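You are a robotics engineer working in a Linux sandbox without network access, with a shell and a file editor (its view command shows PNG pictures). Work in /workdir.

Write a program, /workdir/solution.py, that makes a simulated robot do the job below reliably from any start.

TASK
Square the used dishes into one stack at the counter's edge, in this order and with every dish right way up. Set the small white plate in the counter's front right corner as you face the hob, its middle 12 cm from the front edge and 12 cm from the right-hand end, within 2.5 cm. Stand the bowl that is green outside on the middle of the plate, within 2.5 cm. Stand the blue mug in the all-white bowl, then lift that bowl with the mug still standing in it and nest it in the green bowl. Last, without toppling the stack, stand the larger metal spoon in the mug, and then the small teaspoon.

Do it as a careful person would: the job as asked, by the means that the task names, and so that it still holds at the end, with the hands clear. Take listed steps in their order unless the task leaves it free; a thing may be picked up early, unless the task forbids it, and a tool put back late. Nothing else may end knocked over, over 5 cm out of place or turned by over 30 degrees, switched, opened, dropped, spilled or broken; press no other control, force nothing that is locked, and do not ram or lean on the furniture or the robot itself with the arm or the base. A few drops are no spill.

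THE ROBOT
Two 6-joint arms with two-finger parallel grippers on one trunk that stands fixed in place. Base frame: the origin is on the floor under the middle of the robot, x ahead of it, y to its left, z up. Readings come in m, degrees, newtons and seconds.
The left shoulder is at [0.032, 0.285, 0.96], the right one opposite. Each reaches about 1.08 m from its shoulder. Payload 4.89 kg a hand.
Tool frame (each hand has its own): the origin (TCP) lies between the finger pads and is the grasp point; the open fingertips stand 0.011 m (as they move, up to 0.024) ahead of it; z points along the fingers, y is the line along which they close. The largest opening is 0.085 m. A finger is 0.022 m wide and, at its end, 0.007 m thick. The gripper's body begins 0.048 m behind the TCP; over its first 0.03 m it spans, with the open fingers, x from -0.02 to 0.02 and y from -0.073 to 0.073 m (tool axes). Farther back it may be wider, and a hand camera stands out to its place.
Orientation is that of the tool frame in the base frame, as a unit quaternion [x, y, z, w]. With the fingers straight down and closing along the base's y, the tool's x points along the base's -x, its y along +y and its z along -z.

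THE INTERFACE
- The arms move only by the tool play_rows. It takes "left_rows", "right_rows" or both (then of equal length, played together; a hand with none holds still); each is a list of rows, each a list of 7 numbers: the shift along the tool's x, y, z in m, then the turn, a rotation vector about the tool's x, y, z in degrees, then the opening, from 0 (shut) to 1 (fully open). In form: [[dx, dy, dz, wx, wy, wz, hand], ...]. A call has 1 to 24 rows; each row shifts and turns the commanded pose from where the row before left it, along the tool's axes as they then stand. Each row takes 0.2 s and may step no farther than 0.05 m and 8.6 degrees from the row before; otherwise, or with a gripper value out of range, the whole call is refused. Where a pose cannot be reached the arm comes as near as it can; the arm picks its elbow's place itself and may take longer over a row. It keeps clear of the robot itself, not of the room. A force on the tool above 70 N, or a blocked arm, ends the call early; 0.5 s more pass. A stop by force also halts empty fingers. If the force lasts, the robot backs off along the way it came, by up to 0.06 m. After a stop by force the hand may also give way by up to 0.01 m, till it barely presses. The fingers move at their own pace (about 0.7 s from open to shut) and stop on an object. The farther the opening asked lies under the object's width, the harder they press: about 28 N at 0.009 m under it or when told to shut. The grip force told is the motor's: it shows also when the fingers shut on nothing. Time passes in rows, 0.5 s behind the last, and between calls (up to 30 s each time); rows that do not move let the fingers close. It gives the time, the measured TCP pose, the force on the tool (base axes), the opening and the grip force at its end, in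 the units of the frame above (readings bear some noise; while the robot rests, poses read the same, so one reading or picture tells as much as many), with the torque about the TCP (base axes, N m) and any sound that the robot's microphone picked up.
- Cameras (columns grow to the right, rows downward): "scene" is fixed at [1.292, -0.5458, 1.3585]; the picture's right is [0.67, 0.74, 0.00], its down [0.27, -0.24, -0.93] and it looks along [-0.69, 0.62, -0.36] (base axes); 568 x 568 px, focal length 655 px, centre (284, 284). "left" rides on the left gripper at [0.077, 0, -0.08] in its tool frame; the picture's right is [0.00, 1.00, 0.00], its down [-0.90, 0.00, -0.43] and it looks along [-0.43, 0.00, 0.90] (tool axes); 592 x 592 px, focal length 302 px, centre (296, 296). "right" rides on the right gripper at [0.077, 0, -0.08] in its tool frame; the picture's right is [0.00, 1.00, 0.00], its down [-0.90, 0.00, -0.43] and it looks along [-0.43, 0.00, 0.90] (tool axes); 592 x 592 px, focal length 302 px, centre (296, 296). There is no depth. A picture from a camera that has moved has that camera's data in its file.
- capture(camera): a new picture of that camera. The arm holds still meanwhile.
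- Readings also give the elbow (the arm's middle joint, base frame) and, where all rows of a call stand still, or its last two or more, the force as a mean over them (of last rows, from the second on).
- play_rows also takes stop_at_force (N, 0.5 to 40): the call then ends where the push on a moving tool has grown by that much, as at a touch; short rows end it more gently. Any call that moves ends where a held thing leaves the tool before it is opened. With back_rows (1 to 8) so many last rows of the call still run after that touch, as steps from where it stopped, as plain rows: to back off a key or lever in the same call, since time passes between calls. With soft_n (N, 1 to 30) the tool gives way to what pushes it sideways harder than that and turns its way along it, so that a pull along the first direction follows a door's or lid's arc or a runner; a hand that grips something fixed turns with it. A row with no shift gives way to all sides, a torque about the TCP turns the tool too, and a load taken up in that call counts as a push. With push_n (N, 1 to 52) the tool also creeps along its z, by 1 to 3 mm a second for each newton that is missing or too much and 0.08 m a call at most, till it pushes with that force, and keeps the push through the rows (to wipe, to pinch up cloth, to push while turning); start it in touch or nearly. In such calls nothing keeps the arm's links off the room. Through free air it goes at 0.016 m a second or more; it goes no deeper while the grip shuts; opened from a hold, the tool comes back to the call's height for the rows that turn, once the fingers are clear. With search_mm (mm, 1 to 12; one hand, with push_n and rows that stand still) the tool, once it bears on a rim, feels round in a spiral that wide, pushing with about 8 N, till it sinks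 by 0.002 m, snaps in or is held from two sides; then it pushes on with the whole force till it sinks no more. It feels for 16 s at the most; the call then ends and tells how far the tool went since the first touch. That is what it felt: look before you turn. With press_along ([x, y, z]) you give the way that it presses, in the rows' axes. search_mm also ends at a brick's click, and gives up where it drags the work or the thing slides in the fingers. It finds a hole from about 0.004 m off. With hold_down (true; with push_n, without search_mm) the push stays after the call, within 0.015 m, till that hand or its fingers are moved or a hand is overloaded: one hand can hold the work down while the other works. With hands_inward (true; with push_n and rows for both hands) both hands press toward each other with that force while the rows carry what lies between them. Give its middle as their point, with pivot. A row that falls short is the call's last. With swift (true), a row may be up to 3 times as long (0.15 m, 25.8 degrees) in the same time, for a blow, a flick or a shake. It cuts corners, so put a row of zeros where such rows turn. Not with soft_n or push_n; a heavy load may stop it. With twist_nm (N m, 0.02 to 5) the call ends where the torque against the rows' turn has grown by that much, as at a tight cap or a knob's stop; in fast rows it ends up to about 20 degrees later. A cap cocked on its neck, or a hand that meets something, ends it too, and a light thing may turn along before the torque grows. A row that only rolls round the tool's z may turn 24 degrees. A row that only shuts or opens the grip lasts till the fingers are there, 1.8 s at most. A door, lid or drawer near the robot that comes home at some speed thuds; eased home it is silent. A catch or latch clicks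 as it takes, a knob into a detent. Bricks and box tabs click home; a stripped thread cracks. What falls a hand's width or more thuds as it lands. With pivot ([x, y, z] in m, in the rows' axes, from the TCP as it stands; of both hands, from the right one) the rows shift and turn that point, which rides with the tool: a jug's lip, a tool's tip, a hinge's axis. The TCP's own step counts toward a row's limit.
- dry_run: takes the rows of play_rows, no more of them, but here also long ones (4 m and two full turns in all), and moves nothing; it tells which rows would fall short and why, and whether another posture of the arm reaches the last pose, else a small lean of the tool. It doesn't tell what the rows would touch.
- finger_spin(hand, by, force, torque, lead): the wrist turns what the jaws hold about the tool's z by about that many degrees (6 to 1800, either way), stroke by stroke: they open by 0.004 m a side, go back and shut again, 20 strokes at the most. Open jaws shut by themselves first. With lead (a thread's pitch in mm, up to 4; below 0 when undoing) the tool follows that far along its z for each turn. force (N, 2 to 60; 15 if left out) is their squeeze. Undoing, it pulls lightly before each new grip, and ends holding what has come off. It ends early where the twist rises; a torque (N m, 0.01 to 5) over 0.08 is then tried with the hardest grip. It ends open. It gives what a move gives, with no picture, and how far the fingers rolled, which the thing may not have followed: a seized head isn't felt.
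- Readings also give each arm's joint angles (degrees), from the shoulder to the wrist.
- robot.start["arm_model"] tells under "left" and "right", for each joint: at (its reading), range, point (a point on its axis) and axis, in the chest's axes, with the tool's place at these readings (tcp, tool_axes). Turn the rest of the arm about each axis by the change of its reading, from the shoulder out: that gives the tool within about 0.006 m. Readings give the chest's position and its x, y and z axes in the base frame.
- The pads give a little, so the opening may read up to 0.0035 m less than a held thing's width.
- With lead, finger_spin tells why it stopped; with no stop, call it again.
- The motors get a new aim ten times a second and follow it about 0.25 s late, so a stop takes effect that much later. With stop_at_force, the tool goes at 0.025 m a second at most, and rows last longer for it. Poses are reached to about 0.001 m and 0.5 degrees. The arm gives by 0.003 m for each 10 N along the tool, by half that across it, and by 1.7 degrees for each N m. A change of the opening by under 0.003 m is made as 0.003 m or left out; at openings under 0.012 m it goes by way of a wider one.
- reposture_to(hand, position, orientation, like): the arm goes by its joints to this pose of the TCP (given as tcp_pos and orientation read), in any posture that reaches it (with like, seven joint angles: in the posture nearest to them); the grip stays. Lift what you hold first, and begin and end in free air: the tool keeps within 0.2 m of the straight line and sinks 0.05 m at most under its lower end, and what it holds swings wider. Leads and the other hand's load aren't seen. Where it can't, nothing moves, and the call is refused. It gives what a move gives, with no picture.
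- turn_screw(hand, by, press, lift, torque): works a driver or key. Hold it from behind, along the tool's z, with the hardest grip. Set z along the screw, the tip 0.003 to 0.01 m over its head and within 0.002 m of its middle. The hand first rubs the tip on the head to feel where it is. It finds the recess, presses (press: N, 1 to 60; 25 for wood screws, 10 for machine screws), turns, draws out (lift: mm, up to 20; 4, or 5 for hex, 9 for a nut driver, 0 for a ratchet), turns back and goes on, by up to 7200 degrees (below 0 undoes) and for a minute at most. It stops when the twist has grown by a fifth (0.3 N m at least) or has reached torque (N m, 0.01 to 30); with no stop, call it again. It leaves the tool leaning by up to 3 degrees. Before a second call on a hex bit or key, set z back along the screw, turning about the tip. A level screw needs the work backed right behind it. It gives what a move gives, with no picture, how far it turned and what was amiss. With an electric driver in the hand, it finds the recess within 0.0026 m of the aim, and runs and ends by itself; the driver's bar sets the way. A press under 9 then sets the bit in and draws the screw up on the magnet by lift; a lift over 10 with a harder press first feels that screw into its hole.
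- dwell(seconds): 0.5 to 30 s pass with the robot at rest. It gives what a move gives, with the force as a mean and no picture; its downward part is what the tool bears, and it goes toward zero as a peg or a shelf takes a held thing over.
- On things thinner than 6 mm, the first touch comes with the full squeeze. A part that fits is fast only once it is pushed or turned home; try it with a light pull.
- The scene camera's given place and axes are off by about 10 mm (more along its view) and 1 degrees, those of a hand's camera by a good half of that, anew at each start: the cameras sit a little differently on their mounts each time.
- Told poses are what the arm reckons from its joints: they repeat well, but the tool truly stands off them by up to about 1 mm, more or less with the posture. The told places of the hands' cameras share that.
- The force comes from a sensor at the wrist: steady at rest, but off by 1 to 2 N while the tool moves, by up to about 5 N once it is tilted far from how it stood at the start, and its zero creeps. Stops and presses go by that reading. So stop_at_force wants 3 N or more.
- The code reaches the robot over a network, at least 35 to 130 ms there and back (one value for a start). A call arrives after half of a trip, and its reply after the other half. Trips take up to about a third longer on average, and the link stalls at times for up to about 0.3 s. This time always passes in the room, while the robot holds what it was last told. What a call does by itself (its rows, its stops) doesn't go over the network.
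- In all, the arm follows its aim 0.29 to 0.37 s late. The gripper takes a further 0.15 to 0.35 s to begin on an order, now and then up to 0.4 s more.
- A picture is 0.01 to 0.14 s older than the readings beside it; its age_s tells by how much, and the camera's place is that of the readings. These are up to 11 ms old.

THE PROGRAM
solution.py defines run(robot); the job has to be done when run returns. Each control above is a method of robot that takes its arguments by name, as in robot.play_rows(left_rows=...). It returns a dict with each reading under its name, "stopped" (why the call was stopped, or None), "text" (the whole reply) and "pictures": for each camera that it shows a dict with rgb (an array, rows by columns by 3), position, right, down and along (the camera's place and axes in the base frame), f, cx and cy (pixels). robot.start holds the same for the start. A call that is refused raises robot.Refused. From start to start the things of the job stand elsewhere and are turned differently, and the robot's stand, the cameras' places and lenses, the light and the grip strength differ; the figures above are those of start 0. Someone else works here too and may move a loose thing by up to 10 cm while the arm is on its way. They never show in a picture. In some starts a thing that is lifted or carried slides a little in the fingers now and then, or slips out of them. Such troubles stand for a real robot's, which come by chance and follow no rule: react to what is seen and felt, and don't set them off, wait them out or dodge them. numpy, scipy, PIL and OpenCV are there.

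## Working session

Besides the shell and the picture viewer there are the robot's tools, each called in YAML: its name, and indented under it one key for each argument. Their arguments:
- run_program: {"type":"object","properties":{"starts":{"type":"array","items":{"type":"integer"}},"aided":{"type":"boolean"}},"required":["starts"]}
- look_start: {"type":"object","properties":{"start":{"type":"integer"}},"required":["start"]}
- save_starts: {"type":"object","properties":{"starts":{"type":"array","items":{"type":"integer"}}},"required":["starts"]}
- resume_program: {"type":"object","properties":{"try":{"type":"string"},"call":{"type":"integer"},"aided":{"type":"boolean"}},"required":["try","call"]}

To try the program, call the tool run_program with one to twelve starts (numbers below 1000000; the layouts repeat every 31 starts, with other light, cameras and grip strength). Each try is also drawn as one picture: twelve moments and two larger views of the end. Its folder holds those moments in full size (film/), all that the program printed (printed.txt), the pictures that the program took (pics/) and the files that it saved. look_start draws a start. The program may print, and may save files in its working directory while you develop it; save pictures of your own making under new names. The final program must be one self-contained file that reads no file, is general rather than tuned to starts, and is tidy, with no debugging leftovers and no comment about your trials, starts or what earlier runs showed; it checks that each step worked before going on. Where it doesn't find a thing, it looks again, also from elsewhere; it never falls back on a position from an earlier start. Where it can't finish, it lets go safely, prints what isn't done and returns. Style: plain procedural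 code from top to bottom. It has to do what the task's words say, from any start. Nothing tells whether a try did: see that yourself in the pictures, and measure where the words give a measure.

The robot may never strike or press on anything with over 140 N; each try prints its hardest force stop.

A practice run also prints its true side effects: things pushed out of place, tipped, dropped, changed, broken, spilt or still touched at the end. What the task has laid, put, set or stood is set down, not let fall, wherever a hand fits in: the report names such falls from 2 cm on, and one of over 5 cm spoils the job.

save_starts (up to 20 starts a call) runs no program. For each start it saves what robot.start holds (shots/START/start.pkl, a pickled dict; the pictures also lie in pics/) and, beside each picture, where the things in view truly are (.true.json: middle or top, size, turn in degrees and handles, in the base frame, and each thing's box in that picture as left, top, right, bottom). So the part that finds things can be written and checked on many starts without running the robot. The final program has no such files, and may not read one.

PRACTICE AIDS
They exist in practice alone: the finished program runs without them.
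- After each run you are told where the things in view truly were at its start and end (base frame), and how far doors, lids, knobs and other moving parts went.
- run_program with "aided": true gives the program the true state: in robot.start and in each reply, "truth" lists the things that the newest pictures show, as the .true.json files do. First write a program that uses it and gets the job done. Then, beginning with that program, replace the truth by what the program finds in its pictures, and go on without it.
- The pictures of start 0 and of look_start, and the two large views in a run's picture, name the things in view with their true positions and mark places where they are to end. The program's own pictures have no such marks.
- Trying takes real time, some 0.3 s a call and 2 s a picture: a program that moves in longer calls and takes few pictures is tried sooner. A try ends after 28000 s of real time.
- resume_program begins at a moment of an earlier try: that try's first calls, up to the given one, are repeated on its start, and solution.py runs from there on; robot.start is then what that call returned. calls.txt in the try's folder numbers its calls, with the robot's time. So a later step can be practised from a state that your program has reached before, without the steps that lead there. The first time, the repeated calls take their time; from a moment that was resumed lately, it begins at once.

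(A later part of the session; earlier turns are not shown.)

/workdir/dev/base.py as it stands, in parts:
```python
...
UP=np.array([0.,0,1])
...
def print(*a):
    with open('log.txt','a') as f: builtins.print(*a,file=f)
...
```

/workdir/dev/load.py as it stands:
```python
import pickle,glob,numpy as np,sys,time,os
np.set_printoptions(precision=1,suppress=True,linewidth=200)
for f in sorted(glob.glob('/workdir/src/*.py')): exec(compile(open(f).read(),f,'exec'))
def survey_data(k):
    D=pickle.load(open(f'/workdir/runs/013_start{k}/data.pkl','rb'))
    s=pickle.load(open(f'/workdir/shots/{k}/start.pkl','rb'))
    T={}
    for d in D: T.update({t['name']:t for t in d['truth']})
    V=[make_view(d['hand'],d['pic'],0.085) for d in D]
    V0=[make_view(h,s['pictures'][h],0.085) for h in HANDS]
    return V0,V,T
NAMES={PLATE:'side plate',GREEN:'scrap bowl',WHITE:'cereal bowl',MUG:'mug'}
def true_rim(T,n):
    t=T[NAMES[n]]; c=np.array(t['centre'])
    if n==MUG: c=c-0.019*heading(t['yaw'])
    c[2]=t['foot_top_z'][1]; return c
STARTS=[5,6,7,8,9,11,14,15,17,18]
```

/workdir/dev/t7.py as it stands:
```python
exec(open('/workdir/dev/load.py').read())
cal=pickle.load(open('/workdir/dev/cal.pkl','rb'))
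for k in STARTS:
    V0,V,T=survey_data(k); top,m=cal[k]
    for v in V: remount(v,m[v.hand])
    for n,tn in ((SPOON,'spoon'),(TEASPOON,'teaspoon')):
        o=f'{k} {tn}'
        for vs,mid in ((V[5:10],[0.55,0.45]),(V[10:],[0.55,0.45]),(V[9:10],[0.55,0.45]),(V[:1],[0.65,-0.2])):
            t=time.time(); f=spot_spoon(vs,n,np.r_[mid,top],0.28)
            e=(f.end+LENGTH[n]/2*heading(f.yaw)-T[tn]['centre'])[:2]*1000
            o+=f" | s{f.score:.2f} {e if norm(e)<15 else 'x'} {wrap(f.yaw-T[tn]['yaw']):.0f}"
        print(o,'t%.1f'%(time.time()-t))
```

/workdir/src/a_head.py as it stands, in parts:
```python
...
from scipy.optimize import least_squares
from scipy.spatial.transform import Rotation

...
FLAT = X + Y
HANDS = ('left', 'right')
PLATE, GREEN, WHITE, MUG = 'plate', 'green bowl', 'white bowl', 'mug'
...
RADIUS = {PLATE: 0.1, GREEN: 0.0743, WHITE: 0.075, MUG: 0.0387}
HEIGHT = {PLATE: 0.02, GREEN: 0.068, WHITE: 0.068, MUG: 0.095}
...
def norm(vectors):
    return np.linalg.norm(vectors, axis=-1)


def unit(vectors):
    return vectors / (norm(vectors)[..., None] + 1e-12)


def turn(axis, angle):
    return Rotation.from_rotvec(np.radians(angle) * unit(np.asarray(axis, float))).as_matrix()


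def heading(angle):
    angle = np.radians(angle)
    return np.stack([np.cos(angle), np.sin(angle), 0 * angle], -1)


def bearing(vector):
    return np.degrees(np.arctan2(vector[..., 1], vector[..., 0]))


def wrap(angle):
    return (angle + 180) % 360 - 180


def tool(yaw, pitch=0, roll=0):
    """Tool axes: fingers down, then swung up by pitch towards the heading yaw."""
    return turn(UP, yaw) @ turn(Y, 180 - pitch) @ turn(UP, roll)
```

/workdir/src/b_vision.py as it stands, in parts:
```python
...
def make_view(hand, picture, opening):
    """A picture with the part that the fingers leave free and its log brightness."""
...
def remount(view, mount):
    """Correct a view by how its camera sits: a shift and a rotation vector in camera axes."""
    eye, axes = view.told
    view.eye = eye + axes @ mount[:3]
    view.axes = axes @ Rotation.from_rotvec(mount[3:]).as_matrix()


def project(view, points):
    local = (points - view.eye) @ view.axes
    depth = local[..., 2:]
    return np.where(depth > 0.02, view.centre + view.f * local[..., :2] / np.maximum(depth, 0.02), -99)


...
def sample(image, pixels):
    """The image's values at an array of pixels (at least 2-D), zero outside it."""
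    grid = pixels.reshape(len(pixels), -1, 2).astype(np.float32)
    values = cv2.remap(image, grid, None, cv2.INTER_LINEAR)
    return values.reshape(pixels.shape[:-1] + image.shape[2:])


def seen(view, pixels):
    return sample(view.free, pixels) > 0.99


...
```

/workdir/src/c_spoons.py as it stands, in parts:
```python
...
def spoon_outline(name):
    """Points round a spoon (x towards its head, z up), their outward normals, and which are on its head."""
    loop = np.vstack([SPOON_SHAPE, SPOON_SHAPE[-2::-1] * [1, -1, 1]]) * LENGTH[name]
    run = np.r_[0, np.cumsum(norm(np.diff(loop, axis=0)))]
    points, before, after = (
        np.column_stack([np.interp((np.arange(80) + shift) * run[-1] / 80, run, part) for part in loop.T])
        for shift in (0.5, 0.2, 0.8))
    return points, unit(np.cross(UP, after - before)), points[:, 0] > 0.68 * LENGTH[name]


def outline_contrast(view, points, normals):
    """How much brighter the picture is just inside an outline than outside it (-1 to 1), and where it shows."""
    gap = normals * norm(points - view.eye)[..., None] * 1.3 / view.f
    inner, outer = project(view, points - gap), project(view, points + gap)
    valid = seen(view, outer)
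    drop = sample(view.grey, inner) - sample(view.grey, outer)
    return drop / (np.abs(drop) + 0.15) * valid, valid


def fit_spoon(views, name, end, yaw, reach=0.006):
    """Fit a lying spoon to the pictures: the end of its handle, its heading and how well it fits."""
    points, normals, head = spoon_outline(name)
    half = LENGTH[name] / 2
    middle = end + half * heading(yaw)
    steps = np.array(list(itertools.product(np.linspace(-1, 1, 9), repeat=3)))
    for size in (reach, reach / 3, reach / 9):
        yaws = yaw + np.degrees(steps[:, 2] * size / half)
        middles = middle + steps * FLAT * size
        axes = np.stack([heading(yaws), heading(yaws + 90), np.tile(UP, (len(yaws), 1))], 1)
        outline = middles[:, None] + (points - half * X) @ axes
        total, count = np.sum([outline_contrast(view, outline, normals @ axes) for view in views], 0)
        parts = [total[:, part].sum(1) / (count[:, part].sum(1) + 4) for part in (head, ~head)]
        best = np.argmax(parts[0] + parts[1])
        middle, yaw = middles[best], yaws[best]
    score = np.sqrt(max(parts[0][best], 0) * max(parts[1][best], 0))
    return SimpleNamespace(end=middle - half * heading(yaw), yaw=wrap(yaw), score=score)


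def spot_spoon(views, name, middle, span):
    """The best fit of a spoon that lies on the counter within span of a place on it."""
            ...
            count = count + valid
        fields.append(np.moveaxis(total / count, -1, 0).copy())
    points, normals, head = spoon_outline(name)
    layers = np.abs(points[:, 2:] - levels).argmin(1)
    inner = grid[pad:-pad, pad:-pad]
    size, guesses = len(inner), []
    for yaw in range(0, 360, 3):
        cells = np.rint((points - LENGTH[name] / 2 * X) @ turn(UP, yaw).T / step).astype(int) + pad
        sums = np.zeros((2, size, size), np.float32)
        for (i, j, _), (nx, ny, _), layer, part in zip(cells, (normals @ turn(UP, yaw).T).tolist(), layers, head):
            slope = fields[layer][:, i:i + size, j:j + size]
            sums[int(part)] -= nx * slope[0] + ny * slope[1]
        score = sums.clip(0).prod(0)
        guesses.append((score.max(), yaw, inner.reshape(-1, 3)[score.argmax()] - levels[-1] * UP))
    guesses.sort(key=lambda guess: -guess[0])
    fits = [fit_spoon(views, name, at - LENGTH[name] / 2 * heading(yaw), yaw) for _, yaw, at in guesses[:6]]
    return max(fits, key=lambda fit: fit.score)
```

```bash
cd /workdir; python3 - <<'EOF'
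s=open('/workdir/src/c_spoons.py').read()
s=s.replace('''their outward normals, and which are on its head."""''','''their outward normals, and the part of each.

    Parts 0 and 1 are the two sides of the handle, 2 and 3 those of the head.
    """''')
s=s.replace("points[:, 0] > 0.68 * LENGTH[name]","2 * (points[:, 0] > 0.68 * LENGTH[name]) + (points[:, 1] < 0)")
s=s.replace('''    """How much brighter the picture is just inside an outline than outside it (-1 to 1), and where it shows."""
    gap = normals * norm(points - view.eye)[..., None] * 1.3 / view.f
    inner, outer = project(view, points - gap), project(view, points + gap)
    valid = seen(view, outer)
    drop = sample(view.grey, inner) - sample(view.grey, outer)
    return drop / (np.abs(drop) + 0.15) * valid, valid
''','''    """How sharply the picture changes across an outline (0 to 1), best if darker outside, and where it shows."""
    gap = normals * norm(points - view.eye)[..., None] * 1.3 / view.f
    pixels = [project(view, points + shift * gap) for shift in (-1, 1, 3)]
    inner, outer, beyond = (sample(view.grey, at) for at in pixels)
    drop = np.maximum(inner - outer, 0.6 * (outer - inner))
    valid = seen(view, pixels[2])
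    return drop / (drop + np.abs(outer - beyond) + 0.12) * valid, valid
''')
s=s.replace('''    points, normals, head = spoon_outline(name)
    half''','''    points, normals, parts = spoon_outline(name)
    half''')
s=s.replace('''        parts = [total[:, part].sum(1) / (count[:, part].sum(1) + 4) for part in (head, ~head)]
        best = np.argmax(parts[0] + parts[1])
        middle, yaw = middles[best], yaws[best]
    score = np.sqrt(max(parts[0][best], 0) * max(parts[1][best], 0))
    return SimpleNamespace(end=middle - half * heading(yaw), yaw=wrap(yaw), score=score)
''','''        member = parts[:, None] == np.arange(4)
        score = (total @ member / (count @ member + 1)).prod(1) ** 0.25
        middle, yaw = middles[score.argmax()], yaws[score.argmax()]
    return SimpleNamespace(end=middle - half * heading(yaw), yaw=wrap(yaw), score=score.max())
''')
s=s.replace('''    points, normals, head = spoon_outline(name)
    layers''','''    points, normals, parts = spoon_outline(name)
    layers''')
s=s.replace("np.zeros((2, size, size), np.float32)","np.zeros((4, size, size), np.float32)").replace("layers, head):","layers, parts):").replace("sums[int(part)]","sums[part]")
s=s.replace("score = sums.clip(0).prod(0)","score = (sums.clip(0) + 1).prod(0)")
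open('/workdir/src/c_spoons.py','w').write(s)
EOF
python3 dev/t7.py
```

```text
5 spoon | s0.55 [ 0.7 -0.3] -1 | s0.57 [0.2 0.3] -1 | s0.51 [ 0.  -0.2] -2 | s0.33 x 39 t1.6
5 teaspoon | s0.58 [1. 0.] 1 | s0.46 x -136 | s0.56 [ 2. -2.] 2 | s0.40 x 172 t1.6
6 spoon | s0.58 [ 1.5 -0.2] 0 | s0.61 [0.8 0.3] 1 | s0.58 [1.7 0.2] 1 | s0.48 x -14 t1.7
6 teaspoon | s0.60 [ 0.2 -0.3] 1 | s0.61 [-0.3 -0.2] 2 | s0.50 x -72 | s0.57 x -91 t1.7
7 spoon | s0.72 [0.5 1.2] 1 | s0.71 [0.3 1. ] 1 | s0.73 [-0.3  0.7] 1 | s0.39 x -159 t1.5
7 teaspoon | s0.70 [0.  0.2] 0 | s0.64 [ 1.  -0.3] 0 | s0.66 [-0.2 -0.7] 0 | s0.39 x 10 t1.5
8 spoon | s0.69 [ 1.  -0.8] 0 | s0.67 [ 1. -1.] 0 | s0.70 [ 2.3 -0.2] 0 | s0.42 x 160 t1.6
8 teaspoon | s0.67 [ 0.2 -0.8] 1 | s0.68 [ 0.7 -0.8] 0 | s0.72 [ 1.3 -0.5] 1 | s0.46 x -10 t1.6
9 spoon | s0.76 [1.2 1. ] 1 | s0.70 [1.3 0.7] 1 | s0.39 x -138 | s0.34 x -111 t1.6
9 teaspoon | s0.68 [-0.7  0.5] 1 | s0.65 [0.  0.2] 0 | s0.75 [ 0.2 -0.2] 1 | s0.37 x -44 t1.7
11 spoon | s0.64 [1.2 1.5] 0 | s0.68 [0. 2.] 1 | s0.70 [1.  1.5] 1 | s0.39 x -36 t1.6
11 teaspoon | s0.68 [0.5 0. ] 0 | s0.70 [ 0.5 -0.3] 0 | s0.71 [0.7 0. ] 0 | s0.52 x 114 t1.6
14 spoon | s0.68 [-1.2 -0.2] -0 | s0.67 [-1.3 -0.5] -1 | s0.62 [-1.5 -1.5] -1 | s0.33 x 131 t1.5
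14 teaspoon | s0.64 [-0.2 -0.3] -0 | s0.71 [-0.5 -0.5] 0 | s0.70 [ 0.8 -0.3] -0 | s0.33 x 138 t1.7
15 spoon | s0.74 [-0.7  0.5] 0 | s0.75 [-0.8  0.5] 0 | s0.76 [-1.   0.7] 0 | s0.38 x -80 t1.6
15 teaspoon | s0.69 [-1.  -0.3] -0 | s0.72 [-0.7 -0.2] -1 | s0.70 [-1.  -0.2] -1 | s0.37 x 90 t1.6
17 spoon | s0.70 [-0.3 -0.8] 0 | s0.70 [-0.3 -1.2] 1 | s0.75 [-0.5 -1.2] 1 | s0.32 x -176 t1.5
17 teaspoon | s0.67 [-0.3 -1. ] -0 | s0.67 [-0.5 -1.5] -1 | s0.60 [0.2 0.5] -2 | s0.38 x 3 t1.7
18 spoon | s0.68 [-0.3  0.3] 1 | s0.60 [0.2 0.8] 0 | s0.64 [1.8 1.8] 0 | s0.35 x 52 t1.7
18 teaspoon | s0.70 [-0.3  0. ] 1 | s0.63 [-0.7 -0.3] 1 | s0.71 [-0.2  0.3] 0 | s0.42 x 177 t1.7
```

```bash
cd /workdir; sed -i 's|score = (total @ member / (count @ member + 1)).prod(1) \*\* 0.25|score = (total @ member / np.maximum(count @ member, 0.8 * member.sum(0))).prod(1) ** 0.25|' src/c_spoons.py
cat > dev/t8.py <<'EOF'
exec(open('/workdir/dev/load.py').read())
cal=pickle.load(open('/workdir/dev/cal.pkl','rb'))
ims=[]
for k in (5,6,8,11):
    V0,V,T=survey_data(k); top,m=cal[k]
    for v in V: remount(v,m[v.hand])
    row=[]
    for n,vs,mid in ((TEASPOON,V[10:],[0.55,0.45]),(TEASPOON,V[9:10],[0.55,0.45]),(TEASPOON,V[:1],[0.65,-0.2]),(SPOON,V[:1],[0.65,-0.2])):
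        f=spot_spoon(vs,n,np.r_[mid,top],0.28); v=vs[0]
        im=(np.sqrt(v.rgb)*16).astype(np.uint8).copy()
        for q in project(v,f.end+spoon_outline(n)[0]@turn(UP,f.yaw).T): cv2.circle(im,tuple(int(x) for x in q),1,(255,0,0),-1)
        cv2.putText(im,'%.2f'%f.score,(5,30),0,1,(255,255,0),2); row.append(cv2.resize(im[:450],None,fx=0.7,fy=0.7))
    ims.append(np.hstack(row))
cv2.imwrite('v/a.jpg',np.vstack(ims)[...,::-1])
EOF
python3 dev/t8.py
```

```text
(no output)
```

View /workdir/v/a.jpg

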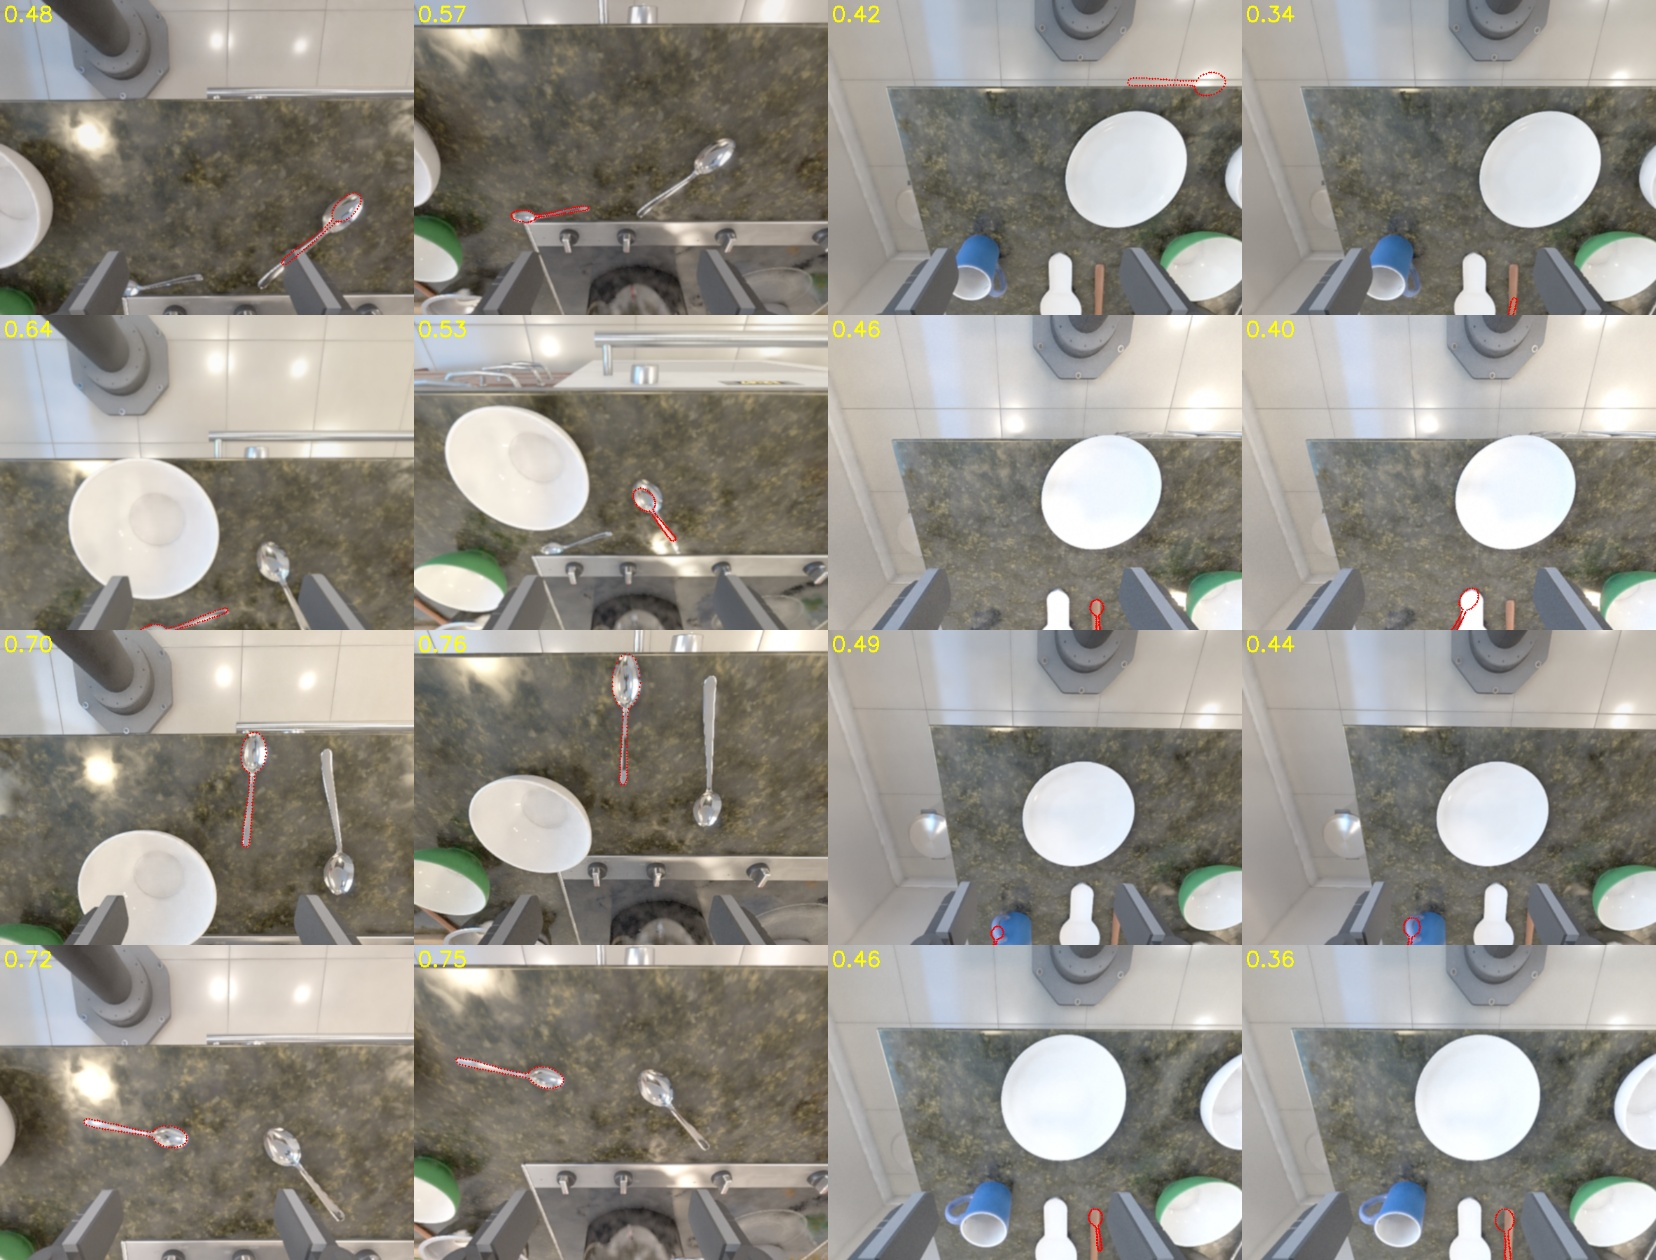

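```bash
cd /workdir; cat > src/d_motion.py <<'EOF'
# ---------------------------------------------------------------- the arms and the room they need

SHOULDER = np.array([0.06, -0.42, 0.96])
JOINT_RANGE = np.array([[-170, 170], [-95, 112], [8, 160], [-20, 230], [12, 168], [-175, 175]])
CAMERA = np.array([0.077, 0, -0.08])
FINGERTIP = 0.0237
# The hand as balls in tool axes: x, y, z and radius. The first six are the fingers and knuckles.
HAND_BALLS = np.array([
    [0, 0.012, 0.012, 0.011], [0, -0.012, 0.012, 0.011], [0, 0.024, -0.025, 0.016], [0, -0.024, -0.025, 0.016],
    [0, 0.048, -0.063, 0.02], [0, -0.048, -0.063, 0.02], [0, 0, -0.09, 0.04], [0, 0, -0.13, 0.045],
    [0, 0, -0.18, 0.045], [0.08, 0, -0.095, 0.03]])
ARM_RADII = np.array([0.055, 0.055, 0.055, 0.045, 0.045, 0.06, 0.07, 0.055, 0.07, 0.08])
# Room left for whatever else stands at the back: from this far behind the front edge, this high.
BACK_ROOM = np.array([[0, 0], [0.29, 0.032], [0.41, 0.085], [0.41, 0.19]])


class Trouble(Exception):
    """Something went wrong that a fresh try at the step may mend."""


def dot(a, b):
    return np.sum(a * b, -1)


def posture(hand, pos, rot):
    """Joint angles for tool poses (nan out of reach), and the middles of balls that cover hand and arm."""
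    flip = np.array([1, -1 if hand == 'left' else 1, 1])
    palm = pos[..., None, :] + np.einsum('...ij,kj->...ki', rot, HAND_BALLS[:, :3])
    thumb, finger = rot[..., 0] * flip, rot[..., 2] * flip
    wrist = pos * flip - 0.242 * finger - SHOULDER
    with np.errstate(invalid='ignore'):
        swivel = bearing(wrist) - np.degrees(np.arcsin(0.134 / norm(wrist * FLAT)))
        ahead, aside = heading(swivel), heading(swivel + 90)
        dip = np.arctan2(-dot(finger, ahead), -finger[..., 2])
        out, high = dot(wrist, ahead) - 0.1 * np.cos(dip), wrist[..., 2] + 0.1 * np.sin(dip)
        bend = np.arccos((out ** 2 + high ** 2 - 0.425 ** 2 - 0.392 ** 2) / (2 * 0.425 * 0.392))
        sway = np.arccos(dot(finger, aside))
    lean = np.arctan2(out, high) - np.arctan2(0.392 * np.sin(bend), 0.425 + 0.392 * np.cos(bend))
    forward = np.cos(dip) * dot(thumb, ahead) - np.sin(dip) * thumb[..., 2]
    upward = np.sin(dip) * dot(thumb, ahead) + np.cos(dip) * thumb[..., 2]
    roll = np.arctan2(np.sin(sway) * dot(thumb, aside) + np.cos(sway) * upward, -forward)
    angles = np.degrees(np.stack([np.radians(swivel), lean, bend, lean + bend - dip, sway, roll], -1))
    elbow = 0.425 * (np.sin(lean)[..., None] * ahead + np.cos(lean)[..., None] * UP)
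    cuff, offset = out[..., None] * ahead + high[..., None] * UP, 0.136 * aside
    links = [wrist, cuff + offset, cuff, (2 * cuff + elbow) / 3, (cuff + 2 * elbow) / 3, elbow,
             elbow + offset, elbow / 2 + offset, offset, 0 * offset]
    return angles, np.concatenate([palm, (np.stack(links, -2) + SHOULDER) * flip], -2)


def other(hand):
    return HANDS[hand == 'left']


def rest_pose(hand):
    return np.array([0.4, 0.62 if hand == 'left' else -0.62, 1.2]), tool(0)


def freedom(hand, angles, balls):
    """How far postures are from the joints' ends in degrees, or -1 where the robot would touch itself."""
    radii = np.r_[HAND_BALLS[:, 3], ARM_RADII]
    idle = posture(other(hand), *rest_pose(other(hand)))[1]
    apart = norm(balls[..., :15, None, :] - idle) - radii[:15, None] - radii
    folded = norm(balls[..., :10, None, :] - balls[..., None, 13:, :]) - radii[:10, None] - radii[13:]
    spare = np.minimum(angles - JOINT_RANGE[:, 0], JOINT_RANGE[:, 1] - angles).min(-1)
    return np.where((apart.min((-1, -2)) > 0.015) & (folded.min((-1, -2)) > 0.01), spare, -1)


def obstacles(w, skip):
    """What stands on the counter, as upright cylinders: x, y, the height of the top and the radius."""
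    found = [[*rim.middle, RADIUS[name]] for name, rim in w.rim.items() if name not in skip]
    if MUG in w.rim and MUG not in skip:
        mouth = w.rim[MUG].middle
        found.append([*(mouth + 0.06 * heading(w.handle) - 0.012 * UP), 0.018])
        found += [[*(mouth + 0.055 * heading(lean) + 0.07 * UP), 0.025]
                  for name, lean in w.standing.items() if name not in skip]
    return np.array(found).reshape(-1, 4)


def gaps(w, middles, radii, depths, skip):
    """The level and the upright gap from each part to each obstacle, the counter and its back first.

    A part reaches by its radius to the sides and by its depth downwards.
    """
    things = obstacles(w, skip)
    level = np.concatenate([BACK_ROOM[:, 0] - ((middles - w.corner) @ w.inward)[..., None],
                            norm(middles[..., None, :2] - things[:, :2]) - things[:, 3]], -1)
    upright = (middles[..., 2] - depths)[..., None] - np.r_[w.top + BACK_ROOM[:, 1], things[:, 2]]
    return level - radii[:, None], upright


def body_gaps(w, balls, skip):
    """The gaps of the hand, wrist and forearm. Only the arm is kept above the tallest pots."""
    radii = np.r_[HAND_BALLS[:, 3], ARM_RADII[:5]]
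    level, upright = gaps(w, balls[..., :15, :], radii, radii, skip)
    upright[..., :8, 3] = upright[..., 9, 3] = 1
    return level, upright


def strain(w, hand, pos, rot, skip=()):
    """The cost of tool poses for being tight or awkward (inf if impossible), and their joint angles."""
    angles, balls = posture(hand, pos, rot)
    spare = freedom(hand, angles, balls)
    level, upright = body_gaps(w, balls, skip)
    upright[..., :6, :3] = upright[..., 6, 0] = 1
    room = np.maximum(level, upright).min((-1, -2))
    cost = np.clip(1 - spare / 30, 0, 1) ** 2 + np.clip(1 - room / 0.03, 0, None) ** 2
    return np.where((spare > 3) & (room > -0.012), cost, np.inf), angles


# ---------------------------------------------------------------- moving

def tcp(w, hand):
    return np.array(w.read[hand + '_tcp_pos']), Rotation.from_quat(w.read[hand + '_orientation']).as_matrix()


def sweep(start, begin, pos, rot, spin=0, bow=0):
    """Poses from one to another: turning about the upright, by spin more than needed, and bowed sideways."""
    quaternion = Rotation.from_matrix(rot @ begin.T).as_quat()
    twist = wrap(np.degrees(2 * np.arctan2(quaternion[2], quaternion[3])))
    swing = Rotation.from_matrix(turn(UP, -twist) @ rot @ begin.T).as_rotvec()
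    count = int(max(norm(pos - start) / 0.015, abs(twist + spin) / 4, np.degrees(norm(swing)) / 4)) + 2
    share = np.linspace(0, 1, count)[:, None]
    places = start + share * (pos - start) + bow * np.sin(np.pi * share) * np.cross(UP, pos - start)
    turns = Rotation.from_rotvec(np.radians(twist + spin) * share * UP) * Rotation.from_rotvec(share * swing)
    return places, turns.as_matrix() @ begin


def route(w, hand, pos, rot):
    """The lowest way to a pose that leaves room under the hand and its load, or None."""
    start, begin = tcp(w, hand)
    load = w.load
    margin, skip = (0.015, load.skip) if load else (0.03, ())
    best = (np.inf, None)
    for spin, bow in itertools.product((0, 360, -360), (0, 0.12, -0.12, 0.25, -0.25)):
        places, axes = sweep(start, begin, pos, rot, spin, bow)
        level, upright = body_gaps(w, posture(hand, places, axes)[1], skip)
        lift = np.where(level < margin, margin - upright, 0).max((1, 2)).clip(0)
        cost = abs(spin) / 720 + abs(bow) / 20
        if load:
            middles = places[:, None] + np.einsum('nij,kj->nki', axes, load.parts[:, :3])
            level, upright = gaps(w, middles, load.parts[:, 3], load.parts[:, 4], skip)
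            upright[..., 3] = 1
            upright[..., 0] -= 0.015
            lift = np.maximum(lift, np.where(level < 0.012, margin - upright, 0).max((1, 2)))
            inside = np.minimum((middles - w.corner) @ w.inward, (middles - w.corner) @ w.along).mean(1)
            cost += np.clip(0.15 - inside, 0, None).mean()
        else:
            lift = np.maximum(lift, w.top + HEIGHT[MUG] + 0.045 - places[:, 2])
        index = np.arange(len(lift))
        places = places + (lift - 0.012 * np.abs(index - index[:, None])).max(1)[:, None] * UP
        places, axes = np.vstack([start, places, pos]), np.concatenate([[begin], axes, [rot]])
        angles, balls = posture(hand, places, axes)
        spare = freedom(hand, angles, balls)
        cost += places[:, 2].mean()
        if spare.min() > 0 and np.abs(np.diff(angles, axis=0)).max() < 60 and cost < best[0]:
            best = (cost, (places, axes))
    return best[1]


def play(w, hand, rows, **options):
    """Play rows; tell whether they ended at a touch. A lost load or a blocked arm is trouble."""
    for first in range(0, len(rows), 24):
        w.read = w.robot.play_rows(**{hand + '_rows': rows[first:first + 24]}, **options)
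        stopped = w.read['stopped'] or ''
        if w.load and w.load.hand == hand and ('left the tool' in stopped or w.read[hand + '_grip_width'] < 0.001):
            name = w.load.name
            lose_load(w)
            raise Trouble(f'the {name} slipped out of the fingers')
        if 'as much as was asked' in stopped:
            return True
        if stopped:
            raise Trouble(f'the {hand} arm was stopped')
    return False


def follow(w, hand, places, axes, step, touch=None):
    """Take the tool through poses by rows of up to step; tell whether a push of touch newtons ended it."""
    turns = Rotation.from_matrix(axes)
    swings = np.degrees((turns[:-1].inv() * turns[1:]).magnitude())
    effort = np.maximum(norm(np.diff(places, axis=0)) / step, swings / min(7.5, 250 * step))
    effort = np.r_[0, np.cumsum(effort + 1e-6)]
    paces = np.ones(int(effort[-1]) + 1)
    if touch is None:
        paces = np.r_[0.3, 0.65, paces[1:], 0.65, 0.3]
    marks = np.minimum(np.r_[0, np.cumsum(paces)] / paces.sum(), 1) * effort[-1]
    stops = np.column_stack([np.interp(marks, effort, part) for part in places.T])
    turns = Slerp(effort, turns)(marks)
    rows = np.column_stack([turns[:-1].inv().apply(np.diff(stops, axis=0)),
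                            (turns[:-1].inv() * turns[1:]).as_rotvec(degrees=True),
                            np.full(len(paces), w.opening[hand])])
    if play(w, hand, rows.tolist(), **({'stop_at_force': touch} if touch else {})):
        return True
    pos, rot = tcp(w, hand)
    if norm(pos - places[-1]) > 0.01 or np.trace(rot.T @ axes[-1]) < 2.99:
        raise Trouble(f'the {hand} arm fell short')
    return False


def slide(w, hand, pos, rot=None, step=0.015, touch=None):
    """Move the tool straight to a pose; tell whether it was stopped by a touch."""
    start, begin = tcp(w, hand)
    return follow(w, hand, *sweep(start, begin, pos, begin if rot is None else rot), step, touch)


def travel(w, hand, pos, rot):
    """Bring a hand to a pose over whatever lies between, with the other hand at rest."""
    if w.busy == other(hand):
        rest(w)
    w.busy = hand
    step = 0.022 if w.load else 0.04
    way = route(w, hand, pos, rot)
    if way is None and not (w.load and w.load.name in RADIUS):
        midway = np.array([0.55, np.clip(tcp(w, hand)[0][1], -0.3, 0.4), w.top + 0.2])
        upright = route(w, hand, midway, tool(bearing(midway - rest_pose(hand)[0] * Y)))
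        if upright is not None:
            follow(w, hand, *upright, step)
            way = route(w, hand, pos, rot)
    if way is None:
        raise Trouble(f'the {hand} arm has no way to go')
    follow(w, hand, *way, step)


def rest(w):
    """Put the working hand aside."""
    if w.busy:
        travel(w, w.busy, *rest_pose(w.busy))
        w.busy = None


def set_fingers(w, hand, opening):
    w.opening[hand] = opening
    play(w, hand, [[0, 0, 0, 0, 0, 0, opening]] * 3)


def back_off(w, hand, distance=0.045):
    pos, rot = tcp(w, hand)
    slide(w, hand, pos - distance * rot[:, 2])


def look(w, hand):
    view = make_view(hand, w.robot.capture(camera=hand)['pictures'][hand], w.read[hand + '_grip_width'])
    remount(view, w.mounts[hand])
    return view


def look_at(w, place, distance, pitch, avoid=()):
    """A picture of a place, from a heading well away from those to avoid; also that heading."""
    sight = unit(np.array([-0.15, 0, 1]))
    options = list(itertools.product(range(-180, 180, 20), (0, 12, 24)))
    rot = np.array([tool(yaw, pitch + more) for yaw, more in options])
    pos = place - rot @ (distance * sight + CAMERA)
    penalty = [more / 20 + 3 * sum(abs(wrap(yaw - used)) < 50 for used in avoid) for yaw, more in options]
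    choices = []
    for hand in HANDS:
        cost, angles = strain(w, hand, pos, rot)
        turning = np.abs(angles - posture(hand, *tcp(w, hand))[0]).max(1)
        cost = np.nan_to_num(cost + penalty + turning / 180 + (hand != w.busy), nan=np.inf, posinf=np.inf)
        choices.append((cost.min(), hand, cost.argmin()))
    cost, hand, best = min(choices)
    if np.isinf(cost):
        return None, 0
    travel(w, hand, pos[best], rot[best])
    return look(w, hand), options[best][0]


EOF
sed -i 's/^from scipy.spatial.transform import Rotation$/from scipy.spatial.transform import Rotation, Slerp/' src/a_head.py
cat > dev/t9.py <<'EOF'
exec(open('/workdir/dev/load.py').read())
import importlib.util
ns={}; exec(open('/workdir/dev/base.py').read(),ns)
rng=np.random.default_rng(0)
for h in HANDS:
    for i in range(4):
        p=np.array([0.5,0,1.0])+rng.normal(size=3)*0.1; a=rng.uniform(-60,60,3); R=tool(*a)
        assert np.allclose(R,ns['tool'](*a))
        q,b=posture(h,p,R); print(q,ns['ik'](h,p,R),freedom(h,q,b))
s=pickle.load(open('/workdir/shots/0/start.pkl','rb'))
w=SimpleNamespace(read=s)
for h in HANDS: print(posture(h,*tcp(w,h))[1][15:19]*1000,s[h+'_elbow'])
EOF
python3 dev/t9.py
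```

```text
[ 23.4   4.6 113.  149.9  69.7 -78.2] [ 23.4   4.6 113.  149.9  69.7 -78.2] 47.015961627931006
[ 30.9  30.   93.6 128.9 127.6 140.9] [ 30.9  30.   93.6 128.9 127.6 140.9] 34.06070343509785
[ 54.2  19.4 145.2 207.1 100.5   6.2] [ 54.2  19.4 145.2 207.1 100.5   6.2] 14.796313916728309
[ 15.5   5.7 115.  138.7  80.1 -45.7] [ 15.5   5.7 115.  138.7  80.1 -45.7] 45.01966740468009
[ 23.2  23.6 102.7 144.9  77.6 -14.4] [ 23.2  23.6 102.7 144.9  77.6 -14.4] 57.346213423870836
[ 35.    5.1 109.5 117.6  90.4 -14.3] [ 35.    5.1 109.5 117.6  90.4 -14.3] 50.525813494765316
[ 36.4   5.   95.9 106.1  96.9  31.8] [ 36.4   5.   95.9 106.1  96.9  31.8] 64.05099463795445
[33.1  nan  nan  nan 97.4  3.2] None -1.0
[[ -13.8  435.5 1378.3]
 [ -41.7  302.3 1378.3]
 [  -4.8  294.6 1169.1]
 [  32.1  286.9  960. ]] [-0.0149, 0.4291, 1.3779]
[[  26.9 -438.6 1383.3]
 [ -39.6 -319.9 1383.3]
 [ -23.1 -310.7 1171.7]
 [  -6.5 -301.4  960. ]] [0.0231, -0.4331, 1.3831]
```

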